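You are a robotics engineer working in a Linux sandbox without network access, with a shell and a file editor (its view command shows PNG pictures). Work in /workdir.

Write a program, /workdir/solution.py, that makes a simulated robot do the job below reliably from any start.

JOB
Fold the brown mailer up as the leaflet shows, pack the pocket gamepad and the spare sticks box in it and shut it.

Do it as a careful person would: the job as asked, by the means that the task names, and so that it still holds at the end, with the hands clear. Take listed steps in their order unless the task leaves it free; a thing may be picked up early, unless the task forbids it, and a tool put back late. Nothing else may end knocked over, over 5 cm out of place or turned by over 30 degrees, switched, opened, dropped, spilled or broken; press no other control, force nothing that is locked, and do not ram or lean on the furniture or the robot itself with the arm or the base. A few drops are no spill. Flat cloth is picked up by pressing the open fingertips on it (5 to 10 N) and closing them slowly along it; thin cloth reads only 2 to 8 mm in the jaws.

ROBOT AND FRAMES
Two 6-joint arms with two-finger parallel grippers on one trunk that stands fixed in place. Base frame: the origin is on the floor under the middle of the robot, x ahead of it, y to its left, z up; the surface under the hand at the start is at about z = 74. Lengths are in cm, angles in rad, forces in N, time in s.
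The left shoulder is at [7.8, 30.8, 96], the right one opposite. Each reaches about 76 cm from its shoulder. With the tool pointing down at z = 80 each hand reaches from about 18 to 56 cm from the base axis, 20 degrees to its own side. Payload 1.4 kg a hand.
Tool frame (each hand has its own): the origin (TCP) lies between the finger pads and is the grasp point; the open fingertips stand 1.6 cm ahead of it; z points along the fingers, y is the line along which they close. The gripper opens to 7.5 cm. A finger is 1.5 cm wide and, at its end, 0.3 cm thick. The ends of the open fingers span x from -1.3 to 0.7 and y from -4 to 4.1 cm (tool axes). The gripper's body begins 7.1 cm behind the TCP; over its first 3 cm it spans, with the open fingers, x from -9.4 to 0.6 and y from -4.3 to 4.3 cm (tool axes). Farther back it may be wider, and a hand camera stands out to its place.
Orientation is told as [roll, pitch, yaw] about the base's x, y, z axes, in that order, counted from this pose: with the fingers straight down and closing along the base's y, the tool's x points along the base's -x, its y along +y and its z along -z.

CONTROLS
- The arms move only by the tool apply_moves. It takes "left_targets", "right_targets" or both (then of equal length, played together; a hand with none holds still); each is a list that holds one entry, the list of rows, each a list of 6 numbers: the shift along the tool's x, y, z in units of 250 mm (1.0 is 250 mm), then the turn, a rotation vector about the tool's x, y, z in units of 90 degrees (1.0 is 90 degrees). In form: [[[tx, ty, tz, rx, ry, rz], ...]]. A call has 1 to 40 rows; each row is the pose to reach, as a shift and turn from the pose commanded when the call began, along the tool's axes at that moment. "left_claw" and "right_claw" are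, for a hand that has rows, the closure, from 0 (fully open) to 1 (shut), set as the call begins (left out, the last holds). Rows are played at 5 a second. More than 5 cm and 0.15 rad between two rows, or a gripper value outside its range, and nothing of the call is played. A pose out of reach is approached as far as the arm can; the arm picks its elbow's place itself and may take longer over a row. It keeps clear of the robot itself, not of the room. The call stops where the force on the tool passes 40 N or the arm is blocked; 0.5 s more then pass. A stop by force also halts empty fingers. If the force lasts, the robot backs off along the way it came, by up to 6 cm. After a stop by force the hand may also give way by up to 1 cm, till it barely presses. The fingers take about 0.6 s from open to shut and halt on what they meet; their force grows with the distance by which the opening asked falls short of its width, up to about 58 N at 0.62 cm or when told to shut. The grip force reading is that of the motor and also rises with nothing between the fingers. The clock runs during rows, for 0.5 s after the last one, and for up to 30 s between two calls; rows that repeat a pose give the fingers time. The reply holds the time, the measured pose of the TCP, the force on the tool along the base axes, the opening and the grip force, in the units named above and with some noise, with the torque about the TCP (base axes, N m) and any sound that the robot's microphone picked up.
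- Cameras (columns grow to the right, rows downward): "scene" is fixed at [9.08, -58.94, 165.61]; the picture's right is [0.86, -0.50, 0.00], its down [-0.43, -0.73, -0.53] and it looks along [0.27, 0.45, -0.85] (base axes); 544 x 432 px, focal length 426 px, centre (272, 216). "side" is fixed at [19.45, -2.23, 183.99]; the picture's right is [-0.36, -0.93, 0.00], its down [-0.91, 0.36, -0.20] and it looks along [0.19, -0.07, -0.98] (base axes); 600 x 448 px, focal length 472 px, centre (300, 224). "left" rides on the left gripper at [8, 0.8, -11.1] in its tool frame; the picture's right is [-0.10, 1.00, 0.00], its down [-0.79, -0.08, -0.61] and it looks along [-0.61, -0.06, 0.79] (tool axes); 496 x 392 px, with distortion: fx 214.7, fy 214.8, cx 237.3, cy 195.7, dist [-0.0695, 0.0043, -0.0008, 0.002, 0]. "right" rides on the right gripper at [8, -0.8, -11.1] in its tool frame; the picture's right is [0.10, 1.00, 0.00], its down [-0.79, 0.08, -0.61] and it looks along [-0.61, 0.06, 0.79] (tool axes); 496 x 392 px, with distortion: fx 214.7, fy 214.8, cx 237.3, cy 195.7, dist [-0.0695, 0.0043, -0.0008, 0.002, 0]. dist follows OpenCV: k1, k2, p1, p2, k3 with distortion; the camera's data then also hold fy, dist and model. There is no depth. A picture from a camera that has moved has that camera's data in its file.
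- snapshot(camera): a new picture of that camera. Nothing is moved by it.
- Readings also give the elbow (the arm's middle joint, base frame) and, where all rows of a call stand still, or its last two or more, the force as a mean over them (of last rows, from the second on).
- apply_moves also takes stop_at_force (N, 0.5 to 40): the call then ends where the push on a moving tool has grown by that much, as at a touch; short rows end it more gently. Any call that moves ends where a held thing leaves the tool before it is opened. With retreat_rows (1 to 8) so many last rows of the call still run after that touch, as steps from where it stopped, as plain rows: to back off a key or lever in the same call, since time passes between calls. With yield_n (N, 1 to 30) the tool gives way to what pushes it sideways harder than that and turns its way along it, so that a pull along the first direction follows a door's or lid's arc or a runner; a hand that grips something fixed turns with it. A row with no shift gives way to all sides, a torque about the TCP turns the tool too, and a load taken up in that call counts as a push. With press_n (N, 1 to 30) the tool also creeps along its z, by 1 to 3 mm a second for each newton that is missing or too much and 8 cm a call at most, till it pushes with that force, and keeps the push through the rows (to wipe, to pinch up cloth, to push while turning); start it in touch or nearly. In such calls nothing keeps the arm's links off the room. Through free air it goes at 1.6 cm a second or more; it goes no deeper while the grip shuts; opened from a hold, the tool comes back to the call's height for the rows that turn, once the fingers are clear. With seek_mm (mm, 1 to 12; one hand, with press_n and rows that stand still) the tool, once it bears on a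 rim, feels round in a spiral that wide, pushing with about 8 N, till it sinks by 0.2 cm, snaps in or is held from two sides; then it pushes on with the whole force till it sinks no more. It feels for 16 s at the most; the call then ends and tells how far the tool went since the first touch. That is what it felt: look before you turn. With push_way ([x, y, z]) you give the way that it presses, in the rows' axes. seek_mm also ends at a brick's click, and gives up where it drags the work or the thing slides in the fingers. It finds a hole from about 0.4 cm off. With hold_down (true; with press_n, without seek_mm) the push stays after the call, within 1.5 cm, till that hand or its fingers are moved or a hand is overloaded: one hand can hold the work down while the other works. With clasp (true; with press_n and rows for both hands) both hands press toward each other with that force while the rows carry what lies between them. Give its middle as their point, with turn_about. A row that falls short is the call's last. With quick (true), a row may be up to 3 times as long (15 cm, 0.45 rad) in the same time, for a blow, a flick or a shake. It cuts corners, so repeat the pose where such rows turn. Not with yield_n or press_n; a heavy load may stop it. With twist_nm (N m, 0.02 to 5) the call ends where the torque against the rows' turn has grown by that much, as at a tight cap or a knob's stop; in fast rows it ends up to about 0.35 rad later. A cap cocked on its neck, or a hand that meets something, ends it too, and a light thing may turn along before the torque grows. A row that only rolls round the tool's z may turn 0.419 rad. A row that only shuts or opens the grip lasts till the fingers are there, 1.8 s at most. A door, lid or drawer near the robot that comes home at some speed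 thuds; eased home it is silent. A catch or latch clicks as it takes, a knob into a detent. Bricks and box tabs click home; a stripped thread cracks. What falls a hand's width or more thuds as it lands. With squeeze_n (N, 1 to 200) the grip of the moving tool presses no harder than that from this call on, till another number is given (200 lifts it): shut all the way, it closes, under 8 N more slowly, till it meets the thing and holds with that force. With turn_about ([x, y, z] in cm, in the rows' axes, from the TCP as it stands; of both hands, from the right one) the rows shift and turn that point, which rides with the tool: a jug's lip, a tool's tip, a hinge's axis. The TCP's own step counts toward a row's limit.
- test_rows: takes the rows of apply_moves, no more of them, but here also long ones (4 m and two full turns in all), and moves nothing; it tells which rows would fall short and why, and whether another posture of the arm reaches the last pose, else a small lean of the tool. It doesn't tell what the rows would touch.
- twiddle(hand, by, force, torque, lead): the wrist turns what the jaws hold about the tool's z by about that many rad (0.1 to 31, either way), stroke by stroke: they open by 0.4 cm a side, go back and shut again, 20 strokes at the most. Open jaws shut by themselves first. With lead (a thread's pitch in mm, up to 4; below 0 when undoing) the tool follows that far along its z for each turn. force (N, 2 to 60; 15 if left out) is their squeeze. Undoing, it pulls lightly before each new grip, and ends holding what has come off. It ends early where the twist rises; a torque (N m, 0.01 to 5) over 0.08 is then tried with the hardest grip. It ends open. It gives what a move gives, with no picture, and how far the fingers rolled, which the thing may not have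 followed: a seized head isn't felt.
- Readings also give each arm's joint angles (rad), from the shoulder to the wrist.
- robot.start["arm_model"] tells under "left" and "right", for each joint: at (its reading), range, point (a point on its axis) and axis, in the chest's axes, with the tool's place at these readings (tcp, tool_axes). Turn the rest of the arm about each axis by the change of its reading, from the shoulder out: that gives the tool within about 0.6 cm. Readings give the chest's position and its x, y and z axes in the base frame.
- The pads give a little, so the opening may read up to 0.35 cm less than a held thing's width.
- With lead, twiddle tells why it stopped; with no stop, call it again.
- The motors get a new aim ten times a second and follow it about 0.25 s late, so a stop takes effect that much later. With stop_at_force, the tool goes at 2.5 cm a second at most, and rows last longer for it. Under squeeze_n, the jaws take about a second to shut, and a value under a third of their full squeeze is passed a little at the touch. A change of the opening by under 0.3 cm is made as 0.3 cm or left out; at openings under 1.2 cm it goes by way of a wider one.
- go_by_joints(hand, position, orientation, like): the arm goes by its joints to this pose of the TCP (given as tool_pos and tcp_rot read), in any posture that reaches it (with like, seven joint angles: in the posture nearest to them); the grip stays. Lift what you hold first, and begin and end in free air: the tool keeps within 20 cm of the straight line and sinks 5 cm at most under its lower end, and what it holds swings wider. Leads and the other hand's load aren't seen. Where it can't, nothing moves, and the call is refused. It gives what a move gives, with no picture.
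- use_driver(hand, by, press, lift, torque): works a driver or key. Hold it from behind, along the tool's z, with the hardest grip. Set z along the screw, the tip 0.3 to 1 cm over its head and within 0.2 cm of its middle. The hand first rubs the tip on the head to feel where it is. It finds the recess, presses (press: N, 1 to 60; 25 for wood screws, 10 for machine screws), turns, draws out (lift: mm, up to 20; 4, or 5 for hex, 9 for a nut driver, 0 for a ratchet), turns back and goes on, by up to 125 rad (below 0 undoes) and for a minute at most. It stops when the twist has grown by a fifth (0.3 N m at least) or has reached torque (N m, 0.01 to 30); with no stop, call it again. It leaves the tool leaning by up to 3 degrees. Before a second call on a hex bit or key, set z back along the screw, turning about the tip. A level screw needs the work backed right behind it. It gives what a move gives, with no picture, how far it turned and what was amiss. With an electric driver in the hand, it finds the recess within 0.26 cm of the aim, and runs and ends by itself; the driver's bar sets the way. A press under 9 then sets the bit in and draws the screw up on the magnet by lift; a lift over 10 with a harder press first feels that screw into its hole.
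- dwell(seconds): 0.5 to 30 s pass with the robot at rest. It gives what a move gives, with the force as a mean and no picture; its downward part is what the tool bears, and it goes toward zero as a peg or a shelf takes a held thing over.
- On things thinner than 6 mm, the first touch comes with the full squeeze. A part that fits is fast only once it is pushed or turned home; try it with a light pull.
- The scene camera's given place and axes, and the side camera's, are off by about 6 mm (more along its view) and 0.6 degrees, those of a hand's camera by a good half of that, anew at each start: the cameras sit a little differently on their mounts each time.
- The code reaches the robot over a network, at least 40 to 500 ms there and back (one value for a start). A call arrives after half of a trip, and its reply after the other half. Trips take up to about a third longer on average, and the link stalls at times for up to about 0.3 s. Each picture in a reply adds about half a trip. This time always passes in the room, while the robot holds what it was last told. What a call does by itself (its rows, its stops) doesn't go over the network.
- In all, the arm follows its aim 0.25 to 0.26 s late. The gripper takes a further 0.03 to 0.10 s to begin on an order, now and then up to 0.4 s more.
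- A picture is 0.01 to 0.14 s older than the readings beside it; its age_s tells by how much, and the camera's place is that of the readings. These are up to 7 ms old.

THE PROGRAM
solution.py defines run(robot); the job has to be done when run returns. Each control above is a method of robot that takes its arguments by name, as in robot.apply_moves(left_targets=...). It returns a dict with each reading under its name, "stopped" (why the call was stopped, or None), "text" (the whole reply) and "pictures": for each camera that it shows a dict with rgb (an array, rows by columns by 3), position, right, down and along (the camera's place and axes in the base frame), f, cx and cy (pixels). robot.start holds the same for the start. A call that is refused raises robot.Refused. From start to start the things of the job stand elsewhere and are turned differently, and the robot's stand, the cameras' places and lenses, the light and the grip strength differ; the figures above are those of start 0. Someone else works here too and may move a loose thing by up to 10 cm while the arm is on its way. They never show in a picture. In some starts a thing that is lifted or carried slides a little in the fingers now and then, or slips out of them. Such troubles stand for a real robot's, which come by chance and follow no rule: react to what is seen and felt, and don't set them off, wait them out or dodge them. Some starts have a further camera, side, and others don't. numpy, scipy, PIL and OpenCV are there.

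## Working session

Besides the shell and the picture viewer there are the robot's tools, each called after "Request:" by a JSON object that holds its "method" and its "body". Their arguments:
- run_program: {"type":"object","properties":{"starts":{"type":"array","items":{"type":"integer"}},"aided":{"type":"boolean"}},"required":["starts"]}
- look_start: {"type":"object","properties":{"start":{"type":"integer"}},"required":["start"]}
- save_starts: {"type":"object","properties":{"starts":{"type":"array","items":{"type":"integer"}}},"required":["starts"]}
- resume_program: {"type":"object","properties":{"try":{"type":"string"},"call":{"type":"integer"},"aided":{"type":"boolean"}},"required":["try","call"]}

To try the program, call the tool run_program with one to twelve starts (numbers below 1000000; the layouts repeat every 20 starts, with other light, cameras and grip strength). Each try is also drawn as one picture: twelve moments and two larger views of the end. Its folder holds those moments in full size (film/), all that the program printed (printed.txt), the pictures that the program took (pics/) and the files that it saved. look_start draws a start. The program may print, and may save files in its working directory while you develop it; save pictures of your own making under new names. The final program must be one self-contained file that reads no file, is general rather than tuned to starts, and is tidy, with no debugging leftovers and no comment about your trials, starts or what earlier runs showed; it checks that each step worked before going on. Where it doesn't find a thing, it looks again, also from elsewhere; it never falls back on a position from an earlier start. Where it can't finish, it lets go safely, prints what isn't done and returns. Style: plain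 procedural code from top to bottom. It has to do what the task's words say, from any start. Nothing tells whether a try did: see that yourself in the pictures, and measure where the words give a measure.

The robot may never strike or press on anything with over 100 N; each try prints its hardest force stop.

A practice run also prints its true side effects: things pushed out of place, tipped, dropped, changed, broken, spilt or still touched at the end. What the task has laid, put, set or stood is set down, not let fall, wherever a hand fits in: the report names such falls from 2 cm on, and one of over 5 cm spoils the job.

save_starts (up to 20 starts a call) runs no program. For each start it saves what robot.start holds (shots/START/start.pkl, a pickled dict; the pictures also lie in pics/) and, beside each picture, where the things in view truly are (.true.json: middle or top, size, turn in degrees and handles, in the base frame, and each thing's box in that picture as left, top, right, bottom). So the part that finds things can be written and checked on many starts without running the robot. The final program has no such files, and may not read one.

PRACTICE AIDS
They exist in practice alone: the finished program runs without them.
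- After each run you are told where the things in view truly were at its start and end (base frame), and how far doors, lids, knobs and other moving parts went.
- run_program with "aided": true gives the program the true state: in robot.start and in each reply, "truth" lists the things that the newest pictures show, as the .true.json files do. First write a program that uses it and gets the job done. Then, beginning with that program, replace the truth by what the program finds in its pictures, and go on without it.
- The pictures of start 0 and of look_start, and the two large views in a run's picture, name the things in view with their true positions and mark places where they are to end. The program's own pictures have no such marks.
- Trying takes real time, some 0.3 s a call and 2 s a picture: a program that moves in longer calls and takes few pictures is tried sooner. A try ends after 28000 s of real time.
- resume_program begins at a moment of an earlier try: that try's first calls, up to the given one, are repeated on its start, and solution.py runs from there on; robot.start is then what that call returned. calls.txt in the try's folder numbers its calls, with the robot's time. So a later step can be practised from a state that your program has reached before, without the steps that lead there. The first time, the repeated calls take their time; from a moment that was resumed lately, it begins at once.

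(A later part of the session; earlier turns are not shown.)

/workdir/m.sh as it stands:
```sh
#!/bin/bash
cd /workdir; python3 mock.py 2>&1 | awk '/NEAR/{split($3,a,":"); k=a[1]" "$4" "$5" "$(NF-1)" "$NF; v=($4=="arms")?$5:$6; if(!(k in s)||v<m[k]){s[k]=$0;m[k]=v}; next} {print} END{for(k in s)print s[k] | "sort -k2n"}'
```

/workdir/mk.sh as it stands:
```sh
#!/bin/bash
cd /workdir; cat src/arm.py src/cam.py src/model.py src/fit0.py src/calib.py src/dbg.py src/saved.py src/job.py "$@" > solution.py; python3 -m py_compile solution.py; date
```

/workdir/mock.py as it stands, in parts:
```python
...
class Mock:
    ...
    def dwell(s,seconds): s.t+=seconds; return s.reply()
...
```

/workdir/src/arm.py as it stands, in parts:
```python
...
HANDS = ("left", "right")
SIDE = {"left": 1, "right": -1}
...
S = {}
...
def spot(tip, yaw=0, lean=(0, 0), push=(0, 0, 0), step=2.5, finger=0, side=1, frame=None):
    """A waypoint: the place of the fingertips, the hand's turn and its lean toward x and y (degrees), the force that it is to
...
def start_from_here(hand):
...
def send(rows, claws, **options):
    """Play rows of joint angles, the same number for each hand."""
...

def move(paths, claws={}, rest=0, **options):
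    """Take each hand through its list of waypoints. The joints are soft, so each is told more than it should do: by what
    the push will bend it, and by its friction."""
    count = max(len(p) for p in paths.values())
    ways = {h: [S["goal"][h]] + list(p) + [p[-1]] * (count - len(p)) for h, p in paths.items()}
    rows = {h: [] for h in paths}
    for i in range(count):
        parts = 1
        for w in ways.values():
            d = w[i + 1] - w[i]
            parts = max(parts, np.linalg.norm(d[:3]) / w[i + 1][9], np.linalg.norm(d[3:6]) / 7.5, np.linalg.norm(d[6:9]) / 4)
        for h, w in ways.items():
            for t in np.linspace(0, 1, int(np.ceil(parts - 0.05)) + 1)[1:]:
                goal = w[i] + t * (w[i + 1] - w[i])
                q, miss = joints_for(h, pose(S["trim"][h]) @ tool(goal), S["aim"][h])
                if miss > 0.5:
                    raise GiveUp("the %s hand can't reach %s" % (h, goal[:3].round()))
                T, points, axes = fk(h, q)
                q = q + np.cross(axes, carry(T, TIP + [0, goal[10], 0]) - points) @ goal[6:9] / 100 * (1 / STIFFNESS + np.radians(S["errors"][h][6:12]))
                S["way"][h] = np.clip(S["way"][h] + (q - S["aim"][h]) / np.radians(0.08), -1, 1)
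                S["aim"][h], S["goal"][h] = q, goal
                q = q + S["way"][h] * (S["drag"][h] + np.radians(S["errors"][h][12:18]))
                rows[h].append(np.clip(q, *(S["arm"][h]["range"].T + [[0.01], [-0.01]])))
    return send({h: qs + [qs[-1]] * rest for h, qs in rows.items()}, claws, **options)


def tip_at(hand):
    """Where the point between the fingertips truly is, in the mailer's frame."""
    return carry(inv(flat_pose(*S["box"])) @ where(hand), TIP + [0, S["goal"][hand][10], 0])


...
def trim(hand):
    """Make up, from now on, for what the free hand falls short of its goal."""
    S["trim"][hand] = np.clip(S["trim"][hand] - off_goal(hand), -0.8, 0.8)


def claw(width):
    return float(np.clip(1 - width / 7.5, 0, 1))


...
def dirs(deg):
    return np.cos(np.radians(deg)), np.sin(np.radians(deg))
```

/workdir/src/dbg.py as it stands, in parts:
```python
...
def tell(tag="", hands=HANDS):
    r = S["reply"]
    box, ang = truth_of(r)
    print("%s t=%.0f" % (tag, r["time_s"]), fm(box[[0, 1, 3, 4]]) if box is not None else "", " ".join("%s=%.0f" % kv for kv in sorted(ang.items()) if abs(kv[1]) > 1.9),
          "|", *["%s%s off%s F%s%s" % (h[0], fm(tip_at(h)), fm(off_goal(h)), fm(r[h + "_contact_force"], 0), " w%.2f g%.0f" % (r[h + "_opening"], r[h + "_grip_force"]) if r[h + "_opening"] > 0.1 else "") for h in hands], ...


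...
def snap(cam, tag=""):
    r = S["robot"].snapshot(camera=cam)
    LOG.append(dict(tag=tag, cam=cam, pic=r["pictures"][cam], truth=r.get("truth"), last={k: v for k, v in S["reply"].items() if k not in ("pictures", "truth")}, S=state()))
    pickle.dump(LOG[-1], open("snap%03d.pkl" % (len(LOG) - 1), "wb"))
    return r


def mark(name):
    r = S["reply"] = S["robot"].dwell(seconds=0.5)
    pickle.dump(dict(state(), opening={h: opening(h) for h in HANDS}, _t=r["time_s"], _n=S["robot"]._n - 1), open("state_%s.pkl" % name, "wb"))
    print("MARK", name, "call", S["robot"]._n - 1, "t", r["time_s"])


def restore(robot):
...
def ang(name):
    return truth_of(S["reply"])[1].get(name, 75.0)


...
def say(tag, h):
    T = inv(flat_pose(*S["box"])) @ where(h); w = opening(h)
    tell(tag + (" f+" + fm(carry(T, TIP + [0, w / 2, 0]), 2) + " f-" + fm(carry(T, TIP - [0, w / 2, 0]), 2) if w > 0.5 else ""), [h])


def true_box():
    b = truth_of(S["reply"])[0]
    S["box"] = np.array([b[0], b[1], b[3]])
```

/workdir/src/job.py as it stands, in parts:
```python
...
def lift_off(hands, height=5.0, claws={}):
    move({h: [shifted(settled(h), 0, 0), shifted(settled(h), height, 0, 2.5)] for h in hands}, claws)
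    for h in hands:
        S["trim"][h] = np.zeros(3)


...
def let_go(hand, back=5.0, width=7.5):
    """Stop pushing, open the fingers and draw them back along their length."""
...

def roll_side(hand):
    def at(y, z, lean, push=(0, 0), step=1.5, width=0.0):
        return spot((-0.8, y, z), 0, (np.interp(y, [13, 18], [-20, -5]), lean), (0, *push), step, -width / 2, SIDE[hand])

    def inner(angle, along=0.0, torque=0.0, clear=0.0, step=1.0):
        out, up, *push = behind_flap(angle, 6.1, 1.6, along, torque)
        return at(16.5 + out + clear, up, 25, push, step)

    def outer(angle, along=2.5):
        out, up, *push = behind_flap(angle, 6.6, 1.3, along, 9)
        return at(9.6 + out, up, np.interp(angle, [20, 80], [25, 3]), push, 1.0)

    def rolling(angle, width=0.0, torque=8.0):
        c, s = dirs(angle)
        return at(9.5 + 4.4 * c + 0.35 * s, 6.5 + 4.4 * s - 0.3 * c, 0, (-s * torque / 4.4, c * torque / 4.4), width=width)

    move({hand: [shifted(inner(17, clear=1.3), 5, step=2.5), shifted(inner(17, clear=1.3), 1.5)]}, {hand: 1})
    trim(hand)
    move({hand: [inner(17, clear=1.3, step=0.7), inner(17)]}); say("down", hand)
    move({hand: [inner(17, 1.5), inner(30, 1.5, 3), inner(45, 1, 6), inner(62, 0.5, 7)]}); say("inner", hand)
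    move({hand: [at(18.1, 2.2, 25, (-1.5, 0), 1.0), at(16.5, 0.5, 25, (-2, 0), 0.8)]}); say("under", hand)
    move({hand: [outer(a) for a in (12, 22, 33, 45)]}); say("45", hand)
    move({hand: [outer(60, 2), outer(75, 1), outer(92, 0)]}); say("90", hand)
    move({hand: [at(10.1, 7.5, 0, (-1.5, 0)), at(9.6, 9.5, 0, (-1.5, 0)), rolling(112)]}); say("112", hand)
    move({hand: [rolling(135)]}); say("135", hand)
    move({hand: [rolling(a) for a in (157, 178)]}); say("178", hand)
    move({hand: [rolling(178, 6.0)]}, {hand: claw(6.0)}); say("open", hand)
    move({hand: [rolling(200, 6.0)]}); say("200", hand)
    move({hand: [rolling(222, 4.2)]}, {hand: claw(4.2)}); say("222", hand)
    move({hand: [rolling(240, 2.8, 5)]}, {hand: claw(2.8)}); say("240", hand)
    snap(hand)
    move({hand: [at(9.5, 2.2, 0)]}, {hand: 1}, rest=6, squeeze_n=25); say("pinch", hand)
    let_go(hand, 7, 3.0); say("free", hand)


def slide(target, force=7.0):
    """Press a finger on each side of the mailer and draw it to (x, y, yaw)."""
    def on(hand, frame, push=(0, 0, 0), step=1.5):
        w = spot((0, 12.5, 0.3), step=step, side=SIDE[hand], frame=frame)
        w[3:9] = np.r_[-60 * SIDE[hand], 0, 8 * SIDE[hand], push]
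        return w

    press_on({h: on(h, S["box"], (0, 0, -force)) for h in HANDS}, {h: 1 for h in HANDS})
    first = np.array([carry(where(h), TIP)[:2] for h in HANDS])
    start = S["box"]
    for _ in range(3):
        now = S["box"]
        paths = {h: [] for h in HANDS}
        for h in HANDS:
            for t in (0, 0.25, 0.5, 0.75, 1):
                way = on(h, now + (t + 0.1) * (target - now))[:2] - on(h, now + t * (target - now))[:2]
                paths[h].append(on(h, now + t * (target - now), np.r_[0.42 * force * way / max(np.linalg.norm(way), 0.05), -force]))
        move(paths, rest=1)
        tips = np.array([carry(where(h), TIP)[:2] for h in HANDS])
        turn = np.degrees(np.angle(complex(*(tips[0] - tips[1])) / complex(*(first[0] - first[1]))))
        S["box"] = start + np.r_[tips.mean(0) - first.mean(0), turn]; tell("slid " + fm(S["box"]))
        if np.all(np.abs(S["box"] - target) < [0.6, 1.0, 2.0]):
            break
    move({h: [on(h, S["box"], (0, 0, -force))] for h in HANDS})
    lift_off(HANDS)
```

```bash
cd /workdir && cat runs/037_start12/printed.txt | cut -c1-220; ls runs/037_start12 runs/037_start12/pics runs/037_start12/film
```

```text
80 t=334 (37.5,-2.9,3.0,0.0) back=83 backL=-9 backR=83 front=83 | r(2.3,-10.9,2.3) off(0.2,0.0,-0.1) F(4,-1,-3)
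150 t=338 (37.5,-2.9,3.0,0.0) back=70 backL=-9 backR=153 front=83 | r(3.8,-6.0,2.6) off(0.3,0.2,0.2) F(-0,-0,1)
free t=340 (37.5,-2.9,3.0,0.0) back=70 backL=-9 backR=86 front=83 | r(2.8,-13.0,2.4) off(0.2,0.1,0.0) F(-0,0,0)
80 t=346 (37.5,-2.9,3.0,0.0) back=70 backL=-9 backR=86 front=85 frontR=85 | r(-1.9,-10.8,2.7) off(0.2,0.1,0.3) F(-3,-2,2)
150 t=351 (37.5,-2.9,3.0,0.0) back=70 backL=-9 backR=86 front=77 frontR=150 | r(-3.6,-6.3,2.2) off(-0.2,-0.1,-0.2) F(2,-0,-1)
free t=352 (37.5,-2.9,3.0,0.0) back=70 backL=-9 backR=86 front=77 frontR=85 | r(-2.5,-13.2,2.3) off(0.2,-0.0,-0.1) F(2,1,-1)
80 t=372 (37.7,-2.9,3.0,0.0) back=84 backL=78 backR=86 front=77 frontR=84 innerL=19 | l(2.0,10.8,2.4) off(0.0,-0.1,-0.0) F(4,1,-5)
150 t=377 (37.7,-2.9,3.0,0.0) back=71 backL=150 backR=86 front=77 frontR=84 | l(3.7,5.9,2.7) off(0.2,-0.3,0.3) F(-2,2,2)
free t=378 (37.7,-2.9,3.0,0.0) back=71 backL=85 backR=86 front=77 frontR=84 innerL=19 | l(2.9,13.2,2.6) off(0.3,0.1,0.2) F(-1,-2,-2)
80 t=384 (37.7,-2.9,3.0,0.0) back=71 backL=85 backR=86 front=90 frontL=78 frontR=84 innerL=19 | l(-2.4,10.9,2.3) off(-0.3,0.0,-0.1) F(-3,2,2)
150 t=389 (37.7,-2.9,3.0,0.0) back=71 backL=85 backR=86 front=75 frontL=146 frontR=84 innerL=19 | l(-3.6,6.2,2.3) off(-0.2,-0.0,-0.1) F(-2,1,1)
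free t=391 (37.7,-2.9,3.0,0.0) back=71 backL=85 backR=86 front=75 frontL=82 frontR=84 innerL=19 | l(-2.6,13.0,2.5) off(0.0,-0.1,0.1) F(2,-2,-2)
ears t=396 (37.8,-2.9,3.0,0.0) back=71 backR=86 front=75 frontL=82 frontR=84 innerL=19 | l(-2.0,19.2,12.0) off(0.0,0.2,-0.0) F(-1,0,-2) r(-0.4,-3.3,9.5) off(0.2,0.2,0.2) F(0,1,-2)
MARK ears call 30 t 397.7
front in t=406 (38.0,-2.8,3.0,0.0) back=71 backL=85 backR=86 front=92 frontL=82 frontR=84 innerL=19 | l(-6.9,8.3,3.9) off(-1.1,0.2,-0.1) F(-6,1,2)
back in t=412 (38.0,-2.8,3.0,0.0) back=87 backL=85 backR=86 front=83 frontL=82 frontR=84 wingL=26 | l(6.3,10.2,8.9) off(0.6,-0.1,-0.1) F(5,0,0)
free t=415 (38.0,-2.8,3.0,0.0) back=81 backL=85 backR=86 front=83 frontR=84 innerL=19 wingL=10 | l(-0.0,20.0,10.0) off(-0.0,-0.0,-0.0) F(4,-0,-0)
MARK ready call 38 t 419.3
down t=423 (38.0,-2.8,3.0,0.0) back=81 backR=86 front=83 frontL=82 frontR=84 innerL=19 | l(-1.3,22.9,0.1) off(-0.5,0.1,-0.2) F(-3,0,2)
inner t=425 (38.0,-2.8,3.0,0.0) back=81 backL=85 backR=86 front=83 frontL=82 frontR=84 innerL=43 outerL=2 topL=9 | l(-1.1,20.0,4.0) off(-0.3,0.1,0.1) F(-1,2,-2)
under t=427 (38.0,-2.8,3.0,0.0) back=81 backL=85 backR=86 front=83 frontL=82 frontR=84 innerL=71 topL=11 | l(-0.7,16.9,0.5) off(0.1,0.4,0.0) F(1,4,3)
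45 t=429 (38.0,-2.8,3.0,0.0) back=81 backL=85 backR=86 front=83 frontL=82 frontR=84 innerL=64 outerL=21 topL=11 wingL=10 | l(-0.8,16.4,3.1) off(-0.1,1.7,-0.4) F(0,7,-0)
90 t=431 (38.0,-2.8,3.0,0.0) back=81 backL=85 backR=86 front=83 frontL=82 frontR=84 innerL=50 outerL=56 topL=8 wingL=10 | l(-0.8,13.8,6.4) off(-0.2,4.0,0.9) F(-4,11,10)
112 t=434 (38.0,-2.8,3.0,0.0) back=80 backL=88 backR=86 front=81 frontL=88 frontR=84 innerL=45 outerL=83 topL=4 wingL=10 | l(-0.1,7.6,10.9) off(0.8,-0.6,0.2) F(-3,4,-1)
135 t=435 (38.0,-2.8,3.0,0.0) back=80 backL=89 backR=86 front=81 frontL=89 frontR=84 innerL=56 outerL=87 topL=7 wingL=10 | l(-0.3,6.3,9.8) off(0.5,-0.4,-0.1) F(-2,5,0)
178 t=436 (38.0,-2.8,3.0,0.0) back=80 backL=89 backR=86 front=81 frontL=89 frontR=84 innerL=88 outerL=88 topL=12 wingL=10 | l(-0.3,5.3,6.9) off(0.5,0.2,-0.1) F(-1,2,2)
open f+(-0.32,10.95,7.08) f-(-0.34,4.98,7.17) t=438 (38.0,-2.8,3.0,0.0) back=80 backL=85 backR=86 front=81 frontL=82 frontR=84 innerL=104 outerL=41 topL=9 wingL=10 | l(-0.3,5.0,7.2) off(0.5,-0.1,0.2) F(2,-1,1) w5.97 g0
200 f+(-0.40,12.31,5.11) f-(-0.38,6.34,4.88) t=439 (38.0,-2.8,3.0,0.0) back=80 backL=85 backR=86 front=81 frontL=82 frontR=84 innerL=122 outerL=23 topL=9 wingL=10 | l(-0.4,6.3,4.9) off(0.4,1.1,-0.4) F(1,-0,2) w5.97 g0
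222 f+(-0.29,11.80,3.74) f-(-0.25,7.62,3.53) t=440 (38.0,-2.8,3.0,0.0) back=80 backL=88 backR=86 front=81 frontL=88 frontR=84 innerL=143 outerL=23 topL=10 wingL=10 | l(-0.2,7.6,3.5) off(0.5,1.6,-0.2) F(1,-1,3) w4.19 g0
240 f+(-0.56,11.28,2.89) f-(-0.54,8.51,2.74) t=442 (38.0,-2.8,3.0,0.0) back=80 backL=88 backR=86 front=81 frontL=88 frontR=84 innerL=155 outerL=26 topL=10 wingL=10 | l(-0.5,8.5,2.7) off(0.2,1.5,-0.1) F(0,0,2) w2.77 g0
pinch t=445 (38.0,-2.8,3.0,0.0) back=80 backL=85 backR=86 front=81 frontL=85 frontR=84 innerL=155 outerL=19 topL=10 wingL=10 | l(-0.5,9.9,2.4) off(0.3,0.4,0.2) F(0,-0,0) w0.23 g25
free f+(-2.76,11.48,8.52) f-(-2.76,8.44,8.49) t=448 (38.0,-2.8,3.0,0.0) back=80 backL=85 backR=86 front=81 frontL=82 frontR=84 innerL=101 outerL=31 wingL=10 | l(-2.8,10.0,8.5) off(0.2,0.1,-0.3) F(0,1,-2) w3.04 g0
side t=454 (38.0,-2.8,3.0,0.0) backL=85 backR=86 frontL=82 frontR=84 innerL=91 outerL=32 wingL=10 | l(-2.1,20.0,12.0) off(-0.1,-0.0,-0.0) F(2,-2,-1) w3.04 g0 r(-2.1,-20.0,11.9) off(-0.1,-0.0,-0.1) F(-0,1,-2)
MARK side call 60 t 455.3
runs/037_start12:
calls.txt
film
film.png
pics
printed.txt
snap000.pkl
snap001.pkl
snap002.pkl
snap003.pkl
solution.py
state_ears.pkl
state_ready.pkl
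state_side.pkl

runs/037_start12/film:
00_160s.png
01_179s.png
02_190s.png
03_211s.png
04_263s.png
05_277s.png
06_328s.png
07_346s.png
08_389s.png
09_418s.png
10_440s.png
11_455s.png

runs/037_start12/pics:
217_scene.json
217_scene.png
227_left.json
227_left.png
243_left.json
243_left.png
249_scene.json
249_scene.png
```

View /workdir/runs/037_start12/film.png

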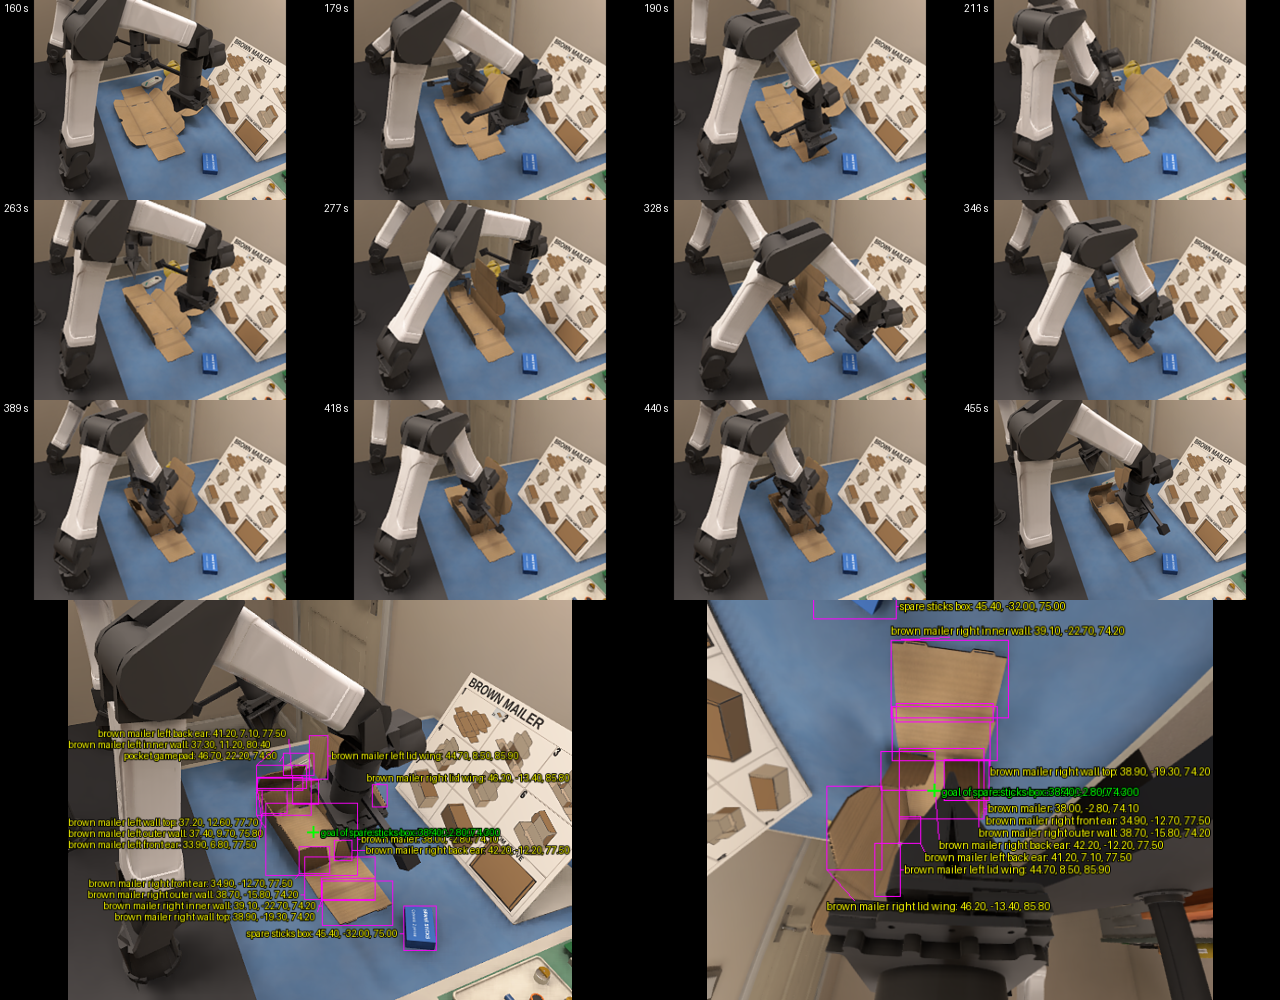

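```bash
cd /workdir && cat st.py mock.py && python3 - <<'EOF'
import re
s=open('src/job.py').read()
a=s.index('def roll_side'); b=s.index('def slide')
new='''def roll_side(hand):
    def at(y, z, lean, push=(0, 0), step=1.5, width=0.0):
        return spot((-0.8, y, z), 0, (np.interp(y, [13, 18], [-20, -5]), lean), (0, *push), step, -width / 2, SIDE[hand])

    def raising(angle, width=0.0):
        c, s = dirs(angle)
        r = np.interp(angle, [0, 35, 70, 90], [11.6, 10.2, 10.2, 10.7])
        return at(9.82 + r * c, 0.3 + r * s, np.interp(angle, [10, 70], [48, 25]), (-0.8 * s, 0.8 * c), width=width)

    def rolling(angle, width=6.0, lean=25):
        c, s = dirs(angle)
        return at(9.5 + 4.4 * c + 0.35 * s, 6.7 + 4.4 * s - 0.3 * c, lean, (-1.8 * s, 1.8 * c), width=width)

    move({hand: [at(24.2, 6, 48, step=2.5), at(24.2, 1.8, 48)]}, {hand: 1})
    trim(hand)
    move({hand: [at(24.2, 0.4, 48, step=0.7), at(21.8, 0.4, 48, step=0.8)]}); say("under", hand)
    move({hand: [raising(a) for a in (6, 14, 22)]}); say("22", hand)
    move({hand: [raising(a) for a in (35, 50)]}); say("50", hand)
    move({hand: [raising(a) for a in (62, 72)]}); say("72", hand)
    move({hand: [raising(72, 3.0)]}, {hand: claw(3.0)})
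    move({hand: [raising(72, 6.0)]}, {hand: claw(6.0)}); say("open", hand)
    move({hand: [raising(85, 6.0), rolling(112), rolling(135)]}); say("135", hand)
    move({hand: [rolling(a) for a in (157, 178)]}); say("178", hand)
    for angle, width, lean in ((200, 5.1, 17), (222, 4.1, 8), (240, 3.1, 0)):
        move({hand: [rolling(angle, width, lean)]}, {hand: claw(width)}); say("%d" % angle, hand)
    move({hand: [at(9.3, 2.4, 0, width=0)]}, {hand: claw(1.8)}, rest=2); say("1.8", hand)
    move({hand: [at(9.3, 2.2, 0)]}, {hand: 1}, rest=6, squeeze_n=25); say("pinch", hand)
    print(S["reply"]["text"])
    snap(hand)
    let_go(hand, 7, 3.0); say("free", hand)


'''
open('src/job.py','w').write(s[:a]+new+s[b:])
EOF
cat > src/e14.py <<'EOF'


def look(tag):
    snap("scene"); S["reply"] = S["robot"].dwell(seconds=0.5); tell(tag)


def run(robot):
    restore(robot)
    roll_side("left")
    lift_off(["right"], 9)
    move({"right": [spot((-2, 20, 12), -90, (-4, 20), side=-1)], "left": [spot((-2, 20, 12), 0, (-20, 10))]})
    look("side"); true_box()
    mark("side")
EOF
python3 st.py 37 ready; ./mk.sh src/e14.py; ./m.sh
```

```text
import sys,glob,pickle,zlib,base64
run=sys.argv[1].split('_')
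d=glob.glob(f'/workdir/runs/{int(run[0]):03d}_*'+('start'+run[1] if len(run)>1 else ''))[0]
b=open(d+f'/state_{sys.argv[2]}.pkl','rb').read()
s=pickle.loads(b); print(d,'call',s['_n'],'t',s['_t'])
open('/workdir/src/saved.py','w').write('\n\nSAVED = "%s"\n'%base64.b64encode(zlib.compress(b)).decode())
import sys; sys.path.insert(0,'/workdir'); import plan
import os,pickle,numpy as np,io,contextlib,inspect
import solution as P
from solution import *
os.makedirs('/tmp/mk',exist_ok=True); os.chdir('/tmp/mk')
ideal={h:[] for h in HANDS}
_jf=P.joints_for
def jf(h,T,q0=None):
    q,m=_jf(h,T,q0)
    if sys._getframe(1).f_code.co_name in('move','jump'): ideal[h].append(true_pose(h,q)), ideal[h].append(q)
    return q,m
P.joints_for=jf
_tf=lambda h,q:true_pose(h,q)
class Mock:
    class Refused(Exception): pass
    def __init__(s):
        s.r0=pickle.load(open('/workdir/shots/12/start.pkl','rb')); s._n=1; s.t=0
        if hasattr(P,'SAVED'): S.update(pickle.loads(zlib.decompress(base64.b64decode(SAVED))))
        s.q={h:S['told'][h].copy() for h in HANDS}; s.open={h:7.5 if S.get('opening') is None else S['opening'][h] for h in HANDS}; s.trace=[]; s.real=[]
        s.now={h:_jf(h,tool(S['goal'][h]),S['aim'][h])[0] for h in HANDS}
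        s.start=s.reply()
    def box(s): return S['box']
    def extra(s):
        st=[f for f in inspect.stack(0) if f.filename.endswith('solution.py') and f.function not in ('send','move','<listcomp>')]
        return dict(box=np.array(s.box()),angles=dict(S.get('angles',{})),who='<'.join('%s:%d'%(f.function,f.lineno) for f in st[:2]),pushing={h:np.linalg.norm(S['goal'][h][6:9])>0 or s.was[h] for h in HANDS})
    def reply(s):
        s.was={h:np.linalg.norm(S['goal'][h][6:9])>0 for h in HANDS}
        r=dict(s.r0); r.update(time_s=s.t,text='',truth=[dict(name='brown mailer',centre=[*s.box()[:2],74],yaw=s.box()[2]-90,tilt=0)]); s._n+=1; s.t+=0.3
        for h in HANDS: r[h+'_joint angles']=np.insert(s.now[h],2,0); r[h+'_opening']=s.open[h]
        return r
    def flush(s,ex):
        n=max(len(v) for v in ideal.values())//2
        for i in range(n):
            for h in HANDS:
                if 2*i<len(ideal[h]): s.now[h]=ideal[h][2*i+1]
            s.real.append((s._n,dict(s.now),dict(s.open),ex))
        for h in HANDS: ideal[h].clear()
    def apply_moves(s,**a):
        rows={}; ex=s.extra()
        for h in HANDS:
            if h+'_claw' in a: s.open[h]=7.5*(1-a[h+"_claw"]) if a.get("squeeze_n",200)>100 or a[h+"_claw"]<1 else getattr(P,"MOCK_W",7.0)
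            if h+'_targets' in a:
                T0=fk(h,s.q[h])[0]; rows[h]=[]; q=s.q[h]
                for r in a[h+'_targets'][0]:
                    q,m=ik(h,T0@pose(np.array(r[:3])*25,expm(np.array(r[3:])*np.pi/2)),q); rows[h].append(q)
        for i in range(len(next(iter(rows.values())))):
            for h in rows: s.q[h]=rows[h][i]
            s.t+=0.2; s.trace.append((s._n,dict(s.q),dict(s.open),ex))
        s.t+=0.5; s.flush(ex)
        return s.reply()
    def go_by_joints(s,hand,position,orientation,like):
        ex=s.extra(); s.q[hand]=np.array(like)[JOINTS]; s.t+=1.5; s.trace.append((s._n,dict(s.q),dict(s.open),ex)); s.flush(ex); return s.reply()
    def dwell(s,seconds): s.t+=seconds; return s.reply()
    def snapshot(s,camera): return s.reply()
m=Mock()
buf=io.StringIO()
try:
    with contextlib.redirect_stdout(buf): P.run(m)
except Exception:
    print(buf.getvalue()[-300:]); raise
print('mock ok: time %.0f calls %d'%(m.t,m._n))
import geo,lib0
lib0.S.update(S); cards={}; bad={}
def note(key,d,*w):
    if d<bad.get(key,(9,))[0]: bad[key]=(round(float(d),1),*map(str,w))
for n,q,op,ex in m.trace:
    n=(n,ex['who']); C={h:geo.cloud(h,q[h],op[h]) for h in HANDS}
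    for h in HANDS:
        d,k=geo.trunk_gap(C[h])
        if d<1.4: note((n,h+' trunk'),d,k)
    d,a,b=geo.arm_gap(C['left'],C['right'])
    if d<2: note((n,'cmd arms'),d,a,b)
for n,q,op,ex in m.real:
    n=(n,ex['who']); T={h:true_pose(h,q[h]) for h in HANDS}; C={h:geo.cloud(h,q[h],op[h],T[h]) for h in HANDS}
    key=(tuple(ex['box']),tuple(sorted(ex['angles'].items())))
    if key not in cards: lib0.S['box']=ex['box']; cards[key]=plan.card(ex['angles'])
    for h in HANDS:
        A=C[h]; z=carry(inv(T[h]),A[0])[:,2]; k=z<-1.2
        if ex['angles']:
            if ex['pushing'][h]: k=z<-4
            d,a,b=geo.arm_gap((A[0][k],A[1][k]),cards[key])
            if d<0.7: note((n,h+' card'),d,a,b)
        k=z<-3; i=np.argmin(A[0][k,2])
        if A[0][k,2][i]<75.3: note((n,h+' table'),A[0][k,2][i]-74,A[1][k][i])
    d,a,b=geo.arm_gap(C['left'],C['right'])
    if d<2: note((n,'arms'),d,a,b)
for k,v in sorted(bad.items()): print('  NEAR',*k[0],k[1],*v)
/workdir/runs/037_start12 call 38 t 419.3
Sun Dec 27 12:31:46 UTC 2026
mock ok: time 31 calls 24
```

Request:
{"method": "resume_program", "body": {"try": "037_start12", "call": 182, "aided": true}}

```text
start 12: the program ran to its end; ended at 455 s after 22 calls; force stops 0; side effects: none; picture: runs/038_start12/film.png
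truly, at the start (base frame, cm): brown mailer middle [32.8, -0.5, 74.1], turned -87.0 degrees; pocket gamepad middle [43.8, 21.8, 74.8], turned -158.0 degrees; brown mailer inside top [33.2, -0.5, 74.3], turned -87.0 degrees; spare sticks box middle [45.4, -32.0, 75.0], turned -119.0 degrees; brown mailer right wall top middle [33.5, -17.0, 74.1], turned to 0.0 degrees (shut 90.0, open 0.0); brown mailer right inner wall middle [33.6, -20.4, 74.1], turned to 0.0 degrees (shut 90.0, open 0.0); brown mailer left wall top middle [32.0, 15.9, 74.1], turned to 0.0 degrees (shut 90.0, open 0.0); brown mailer right outer wall middle [33.3, -13.5, 74.1], turned to -0.0 degrees (shut 90.0, open 0.0); brown mailer left inner wall middle [31.9, 19.4, 74.1], turned to 0.0 degrees (shut 90.0, open 0.0); brown mailer left outer wall middle [32.2, 12.5, 74.1], turned to -0.0 degrees (shut 90.0, open 0.0); brown mailer left back ear middle [40.9, 11.8, 74.1], turned to 0.0 degrees (shut 90.0, open 0.0); brown mailer right back ear middle [41.9, -12.1, 74.1], turned to 0.0 degrees (shut 90.0, open 0.0); brown mailer right front ear middle [24.6, -12.9, 74.1], turned to -0.0 degrees (shut 90.0, open 0.0); brown mailer left front ear middle [23.6, 11.1, 74.1], turned to -0.0 degrees (shut 90.0, open 0.0); brown mailer left lid wing middle [49.8, 11.3, 74.1], turned to 0.0 degrees (shut 90.0, open 0.0); brown mailer right lid wing middle [50.7, -10.8, 74.1], turned to 0.0 degrees (shut 90.0, open 0.0)
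truly, at the end (base frame, cm): brown mailer middle [37.4, -2.0, 74.1], turned -85.0 degrees; pocket gamepad middle [46.7, 22.2, 74.8], turned -157.0 degrees; brown mailer inside top [37.8, -1.9, 74.3], turned -85.0 degrees; spare sticks box middle [45.4, -32.0, 75.0], turned -119.0 degrees; brown mailer left wall top middle [36.2, 11.9, 79.3], turned to 27.3 degrees (shut 90.0, open 0.0); brown mailer left inner wall middle [36.4, 9.3, 81.2], turned to 72.4 degrees (shut 90.0, open 0.0); brown mailer left lid wing middle [43.8, 9.6, 85.9], turned to 9.9 degrees (shut 90.0, open 0.0); brown mailer left outer wall middle [36.4, 9.8, 76.6], turned to 49.9 degrees (shut 90.0, open 0.0); brown mailer right lid wing middle [46.1, -12.3, 85.8], turned to 1.0 degrees (shut 90.0, open 0.0); brown mailer left front ear middle [32.9, 7.5, 77.5], turned to 82.3 degrees (shut 90.0, open 0.0); brown mailer right inner wall middle [39.2, -21.8, 74.2], turned to 0.1 degrees (shut 90.0, open 0.0); brown mailer left back ear middle [40.3, 8.0, 77.6], turned to 84.9 degrees (shut 90.0, open 0.0); brown mailer right wall top middle [38.9, -18.4, 74.2], turned to 0.0 degrees (shut 90.0, open 0.0); brown mailer right front ear middle [34.7, -12.0, 77.5], turned to 84.2 degrees (shut 90.0, open 0.0); brown mailer right outer wall middle [38.6, -14.9, 74.2], turned to 0.4 degrees (shut 90.0, open 0.0); brown mailer right back ear middle [42.0, -11.3, 77.6], turned to 86.2 degrees (shut 90.0, open 0.0)
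truly, parts that move: brown mailer right wall top turns from 90 (shut) to 0 (open) degrees: 0 at the start, -0.1 to 0 on the way, 0 at the end; brown mailer right inner wall turns from 90 (shut) to 0 (open) degrees: 0 at the start, 0 to 0.1 on the way, 0.1 at the end; brown mailer left wall top turns from 90 (shut) to 0 (open) degrees: 0 at the start, 0 to 57.2 on the way, 27.3 at the end; brown mailer right outer wall turns from 90 (shut) to 0 (open) degrees: -0 at the start, -0 to 0.4 on the way, 0.4 at the end; brown mailer left inner wall turns from 90 (shut) to 0 (open) degrees: 0 at the start, 0 to 132.8 on the way, 72.4 at the end; brown mailer left outer wall turns from 90 (shut) to 0 (open) degrees: -0 at the start, -0 to 90.5 on the way, 49.9 at the end; brown mailer left back ear turns from 90 (shut) to 0 (open) degrees: 0 at the start, -9 to 150.3 on the way, 84.9 at the end; brown mailer right back ear turns from 90 (shut) to 0 (open) degrees: 0 at the start, -0.9 to 152.6 on the way, 86.2 at the end
L=13 wingL=10 | l(-0.4,5.9,5.2) off(0.4,0.7,-0.3) F(-3,4,3) w5.12 g0
222 f+(-0.36,10.67,3.23) f-(-0.42,6.59,3.74) t=437 (38.0,-2.8,3.0,0.0) back=80 backL=90 backR=86 front=81 frontL=90 frontR=84 innerL=132 outerL=90 topL=11 wingL=10 | l(-0.4,6.6,3.7) off(0.3,0.6,-0.2) F(-2,2,1) w4.12 g0
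240 f+(-0.26,9.96,3.42) f-(-0.28,6.82,3.49) t=438 (38.0,-2.8,3.0,0.0) back=80 backL=90 backR=86 front=81 frontL=90 frontR=84 innerL=133 outerL=90 topL=14 wingL=10 | l(-0.3,6.8,3.5) off(0.5,-0.1,0.4) F(-4,2,6) w3.14 g0
move cut short: stopped in row 4 (left hand): the held thing left the tool; the commanded pose is now the measured one
1.8 f+(-0.34,9.85,3.38) f-(-0.34,8.07,3.41) t=440 (38.0,-2.8,3.0,0.0) back=81 backL=90 backR=86 front=81 frontL=90 frontR=84 innerL=122 outerL=90 topL=42 wingL=10 | l(-0.3,9.0,3.4) off(0.0,0.0,0.0) F(-1,1,-0) w1.78 g1
pinch f+(-0.32,9.59,3.20) f-(-0.32,8.77,3.20) t=443 (38.1,-3.0,3.0,1.0) back=81 backL=90 backR=86 front=81 frontL=90 frontR=84 innerL=123 outerL=90 topL=56 wingL=10 | l(-0.3,9.2,3.2) off(0.5,-0.1,1.0) F(1,0,6) w0.82 g34
time_s: 442.6
left_tool_pos: [37.07, 5.68, 78.85]
left_tcp_rot: [0.002, -0.405, 0.094]
left_contact_force: [0.7, 0.2, 6.1]
left_mean force: [0.18, 0.74, 7.26]
left_torque: [0.14, 0.09, -0.11]
left_opening: 0.82
left_grip_force: 33.6
left_joint angles: [0.71, 0.548, 0.0, 1.929, 0.377, 1.859, 0.761]
left_elbow: [17.89, 19.71, 118.48]
right_tool_pos: [38.29, -6.48, 76.22]
right_tcp_rot: [-0.238, -0.541, 1.909]
right_contact_force: [-0.3, 1.1, 1.1]
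right_mean force: [-0.28, 0.03, 0.48]
right_torque: [0.1, -0.02, 0.0]
right_opening: 0.0
right_grip_force: 45.5
right_joint angles: [0.538, 0.557, 0.0, 2.117, 0.091, 1.11, -1.218]
right_elbow: [19.7, -21.8, 118.4]
left joints allow a turn about the tool's z of: [2.967, -1.222]
chest position: [-0.0, 0.01, 95.99]
chest axes: [[1.0, 0.0, 0.0], [0.0, 1.0, 0.0], [0.0, 0.0, 1.0]]
free f+(-2.71,11.11,8.52) f-(-2.69,8.07,8.48) t=446 (37.4,-2.0,5.0,0.0) back=80 backL=85 backR=86 front=81 frontL=83 frontR=84 innerL=75 outerL=61 topL=28 wingL=10 | l(-2.7,9.6,8.5) off(0.1,0.4,-0.3) F(2,-2,-1) w3.04 g0
move cut short: right hand out of reach, approached as far as the arm can: row 7 (row 7: the arm would meet the other arm; short by 0.6 cm and 0.0 rad)
side t=453 (37.4,-2.0,5.0,0.0) backL=85 backR=86 frontL=82 frontR=84 innerL=72 outerL=50 topL=27 wingL=10 | l(-2.2,20.1,11.8) off(-0.2,0.1,-0.2) F(2,-2,0) w3.04 g0 r(-1.5,-20.1,13.0) off(0.5,-0.1,1.0) F(-2,0,-0)
MARK side call 22 t 454.4
```

```bash
cd /workdir && head -14 runs/038_start12/printed.txt | cut -c1-240; ls runs/038_start12/pics; cat mont.py
```

```text
under t=423 (38.0,-2.8,3.0,0.0) back=81 backL=85 backR=86 front=83 frontL=82 frontR=84 innerL=19 | l(-0.5,21.9,0.3) off(0.3,0.1,-0.1) F(2,1,-2)
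22 t=425 (38.0,-2.8,3.0,0.0) back=81 backL=85 backR=86 front=83 frontL=82 frontR=84 innerL=33 outerL=10 topL=6 | l(-0.4,19.9,4.4) off(0.4,0.2,0.1) F(3,0,-3)
50 t=426 (38.0,-2.8,3.0,0.0) back=81 backL=85 backR=86 front=83 frontL=82 frontR=84 innerL=42 outerL=29 topL=10 wingL=10 | l(-0.3,16.6,8.1) off(0.5,0.2,-0.0) F(4,2,-1)
72 t=428 (38.0,-2.8,3.0,0.0) back=81 backL=85 backR=86 front=83 frontL=82 frontR=84 innerL=42 outerL=52 topL=10 wingL=10 | l(-0.4,13.1,10.3) off(0.4,0.1,0.2) F(3,2,-1)
open f+(0.08,18.24,7.82) f-(-0.39,12.81,10.34) t=431 (38.0,-2.8,3.0,0.0) back=81 backL=85 backR=86 front=82 frontL=82 frontR=84 innerL=38 outerL=57 topL=8 wingL=10 | l(-0.4,12.8,10.3) off(0.4,-0.2,0.3) F(-1,1,2) w6.01 g0
135 f+(0.05,11.93,7.48) f-(-0.42,6.51,10.01) t=433 (38.0,-2.8,3.0,0.0) back=81 backL=90 backR=86 front=81 frontL=90 frontR=84 innerL=41 outerL=90 topL=10 wingL=10 | l(-0.4,6.5,10.0) off(0.4,-0.1,-0.0) F(-2,3,2) w6.01 g0
178 f+(0.07,10.81,4.52) f-(-0.37,5.36,7.01) t=435 (38.0,-2.8,3.0,0.0) back=81 backL=90 backR=86 front=81 frontL=90 frontR=84 innerL=82 outerL=90 topL=15 wingL=10 | l(-0.4,5.4,7.0) off(0.4,0.3,-0.1) F(1,-0,3) w6.01 g0
200 f+(-0.14,10.80,3.76) f-(-0.36,5.88,5.16) t=436 (38.0,-2.8,3.0,0.0) back=80 backL=90 backR=86 front=81 frontL=90 frontR=84 innerL=110 outerL=90 topL=13 wingL=10 | l(-0.4,5.9,5.2) off(0.4,0.7,-0.3) F(-3,4,3) w5.12 g0
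222 f+(-0.36,10.67,3.23) f-(-0.42,6.59,3.74) t=437 (38.0,-2.8,3.0,0.0) back=80 backL=90 backR=86 front=81 frontL=90 frontR=84 innerL=132 outerL=90 topL=11 wingL=10 | l(-0.4,6.6,3.7) off(0.3,0.6,-0.2) F(-2,2,1) w4.12 g0
240 f+(-0.26,9.96,3.42) f-(-0.28,6.82,3.49) t=438 (38.0,-2.8,3.0,0.0) back=80 backL=90 backR=86 front=81 frontL=90 frontR=84 innerL=133 outerL=90 topL=14 wingL=10 | l(-0.3,6.8,3.5) off(0.5,-0.1,0.4) F(-4,2,6) w3.14 g0
move cut short: stopped in row 4 (left hand): the held thing left the tool; the commanded pose is now the measured one
1.8 f+(-0.34,9.85,3.38) f-(-0.34,8.07,3.41) t=440 (38.0,-2.8,3.0,0.0) back=81 backL=90 backR=86 front=81 frontL=90 frontR=84 innerL=122 outerL=90 topL=42 wingL=10 | l(-0.3,9.0,3.4) off(0.0,0.0,0.0) F(-1,1,-0) w1.78 g1
pinch f+(-0.32,9.59,3.20) f-(-0.32,8.77,3.20) t=443 (38.1,-3.0,3.0,1.0) back=81 backL=90 backR=86 front=81 frontL=90 frontR=84 innerL=123 outerL=90 topL=56 wingL=10 | l(-0.3,9.2,3.2) off(0.5,-0.1,1.0) F(1,0,6) w0.82 g34
time_s: 442.6
245_left.json
245_left.png
251_scene.json
251_scene.png
import sys,pickle,glob,cv2,numpy as np
def load(run):
    run=str(run).split('_'); d=glob.glob(f'/workdir/runs/{int(run[0]):03d}_*'+('start'+run[1] if len(run)>1 else ''))[0]
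    return [pickle.load(open(f,'rb')) for f in sorted(glob.glob(d+'/**/snap*.pkl',recursive=True))]
def mont(ims,cols,out='/workdir/t/a.png',size=None):
    if size is None: size=(ims[0].shape[1],ims[0].shape[0])
    ims=[cv2.resize(i,size,interpolation=cv2.INTER_CUBIC if size[0]>i.shape[1] else cv2.INTER_AREA) for i in ims]
    while len(ims)%cols: ims.append(np.zeros_like(ims[0]))
    cv2.imwrite(out,np.vstack([np.hstack(ims[i:i+cols]) for i in range(0,len(ims),cols)]))
if __name__=='__main__':
    L=load(sys.argv[1]); cols=int(sys.argv[2]); sc=float(sys.argv[3])
    idx=range(len(L)) if len(sys.argv)<5 else eval('np.r_['+sys.argv[4]+']')
    ims=[]
    for i in idx:
        im=L[i]['pic']['rgb'][:,:,::-1].copy()
        im=(255*(im/255.)**0.8).astype(np.uint8)
        im=cv2.resize(im,(int(496*sc),int(392*sc)),interpolation=cv2.INTER_CUBIC if sc>=1 else cv2.INTER_AREA)
        cv2.putText(im,f"{i} {L[i]['cam'][0]} {L[i]['tag']}",(4,16),0,0.5,(0,255,255),1)
        ims.append(im)
    mont(ims,cols)
```

```bash
cd /workdir && python3 mont.py 38 2 1.4; python3 - <<'EOF'
import cv2,glob
f=sorted(glob.glob('/workdir/runs/038_start12/film/*'))
print(f)
EOF
```

```text
['/workdir/runs/038_start12/film/00_324s.png', '/workdir/runs/038_start12/film/01_342s.png', '/workdir/runs/038_start12/film/02_342s.png', '/workdir/runs/038_start12/film/03_363s.png', '/workdir/runs/038_start12/film/04_384s.png', '/workdir/runs/038_start12/film/05_406s.png', '/workdir/runs/038_start12/film/06_406s.png', '/workdir/runs/038_start12/film/07_428s.png', '/workdir/runs/038_start12/film/08_451s.png', '/workdir/runs/038_start12/film/09_452s.png', '/workdir/runs/038_start12/film/10_452s.png', '/workdir/runs/038_start12/film/11_455s.png']
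```

View /workdir/t/a.png

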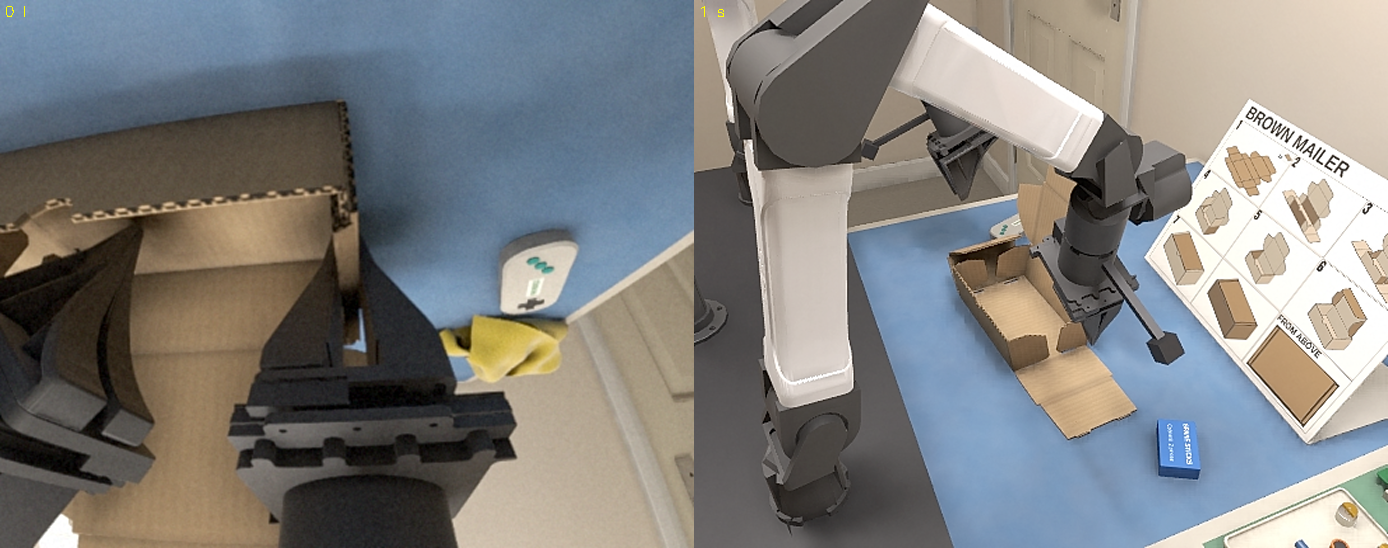

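```bash
cd /workdir && python3 - <<'EOF'
s=open('src/arm.py').read()
s=s.replace('''            for h in rows:
                start_from_here(h)
            return False''','''            for h in HANDS if S["reply"]["stopped"] else rows:
                start_from_here(h)
            return False''')
s=s.replace('''    return send({h: qs + [qs[-1]] * rest for h, qs in rows.items()}, claws, **options)
''','''    goals = dict(S["goal"])
    done = send({h: qs + [qs[-1]] * rest for h, qs in rows.items()}, claws, **options)
    if not done and again and "left the tool" in (S["reply"]["stopped"] or ""):
        return move({h: [w] for h, w in goals.items()}, claws, rest, again - 1, **options)
    return done
''')
s=s.replace('def move(paths, claws={}, rest=0, **options):','def move(paths, claws={}, rest=0, again=2, **options):')
open('src/arm.py','w').write(s)
s=open('src/job.py').read()
a=s.index('    move({hand: [at(9.3, 2.4, 0, width=0)]}'); b=s.index('def slide')
new='''    mark("240")
    move({hand: [at(9.3, 3.4, 0)]}, {hand: claw(1.8)}); say("1.8", hand)
    for squeeze, push in ((6, 14), (10, 22), (15, 28)):
        move({hand: [at(9.45, 3.4, 0)]}, {hand: 1}, rest=6, squeeze_n=squeeze); say("pinch", hand)
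        move({hand: [at(9.45, 3.2, 0, (0, -push / 2)), at(9.45, 1.5, 0, (0, -push), 0.5)]}, {hand: 1}, rest=2, squeeze_n=squeeze); say("down", hand)
        print([l for l in S["reply"]["text"].split("\\n") if not l.startswith(("left", "right", "chest"))])
        if ang("topL") > 85:
            break
        move({hand: [at(9.45, tip_at(hand)[2], 0)]})
        move({hand: [at(9.3, tip_at(hand)[2], 0), at(9.3, 3.4, 0)]}, {hand: claw(1.8)}); say("up", hand)
    snap(hand)
    let_go(hand, 7, 3.0); say("free", hand)


'''
open('src/job.py','w').write(s[:a]+new+s[b:])
EOF
./mk.sh src/e14.py; ./m.sh
```

```text
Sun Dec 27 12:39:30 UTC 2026
mock ok: time 54 calls 36
  NEAR 19 roll_side:805<run:843 left card 0.5 f1+1 frontL
  NEAR 21 roll_side:800<run:843 left trunk 0.7 caml
  NEAR 25 roll_side:800<run:843 left trunk 0.0 caml
  NEAR 26 roll_side:804<run:843 left trunk 1.2 caml
```

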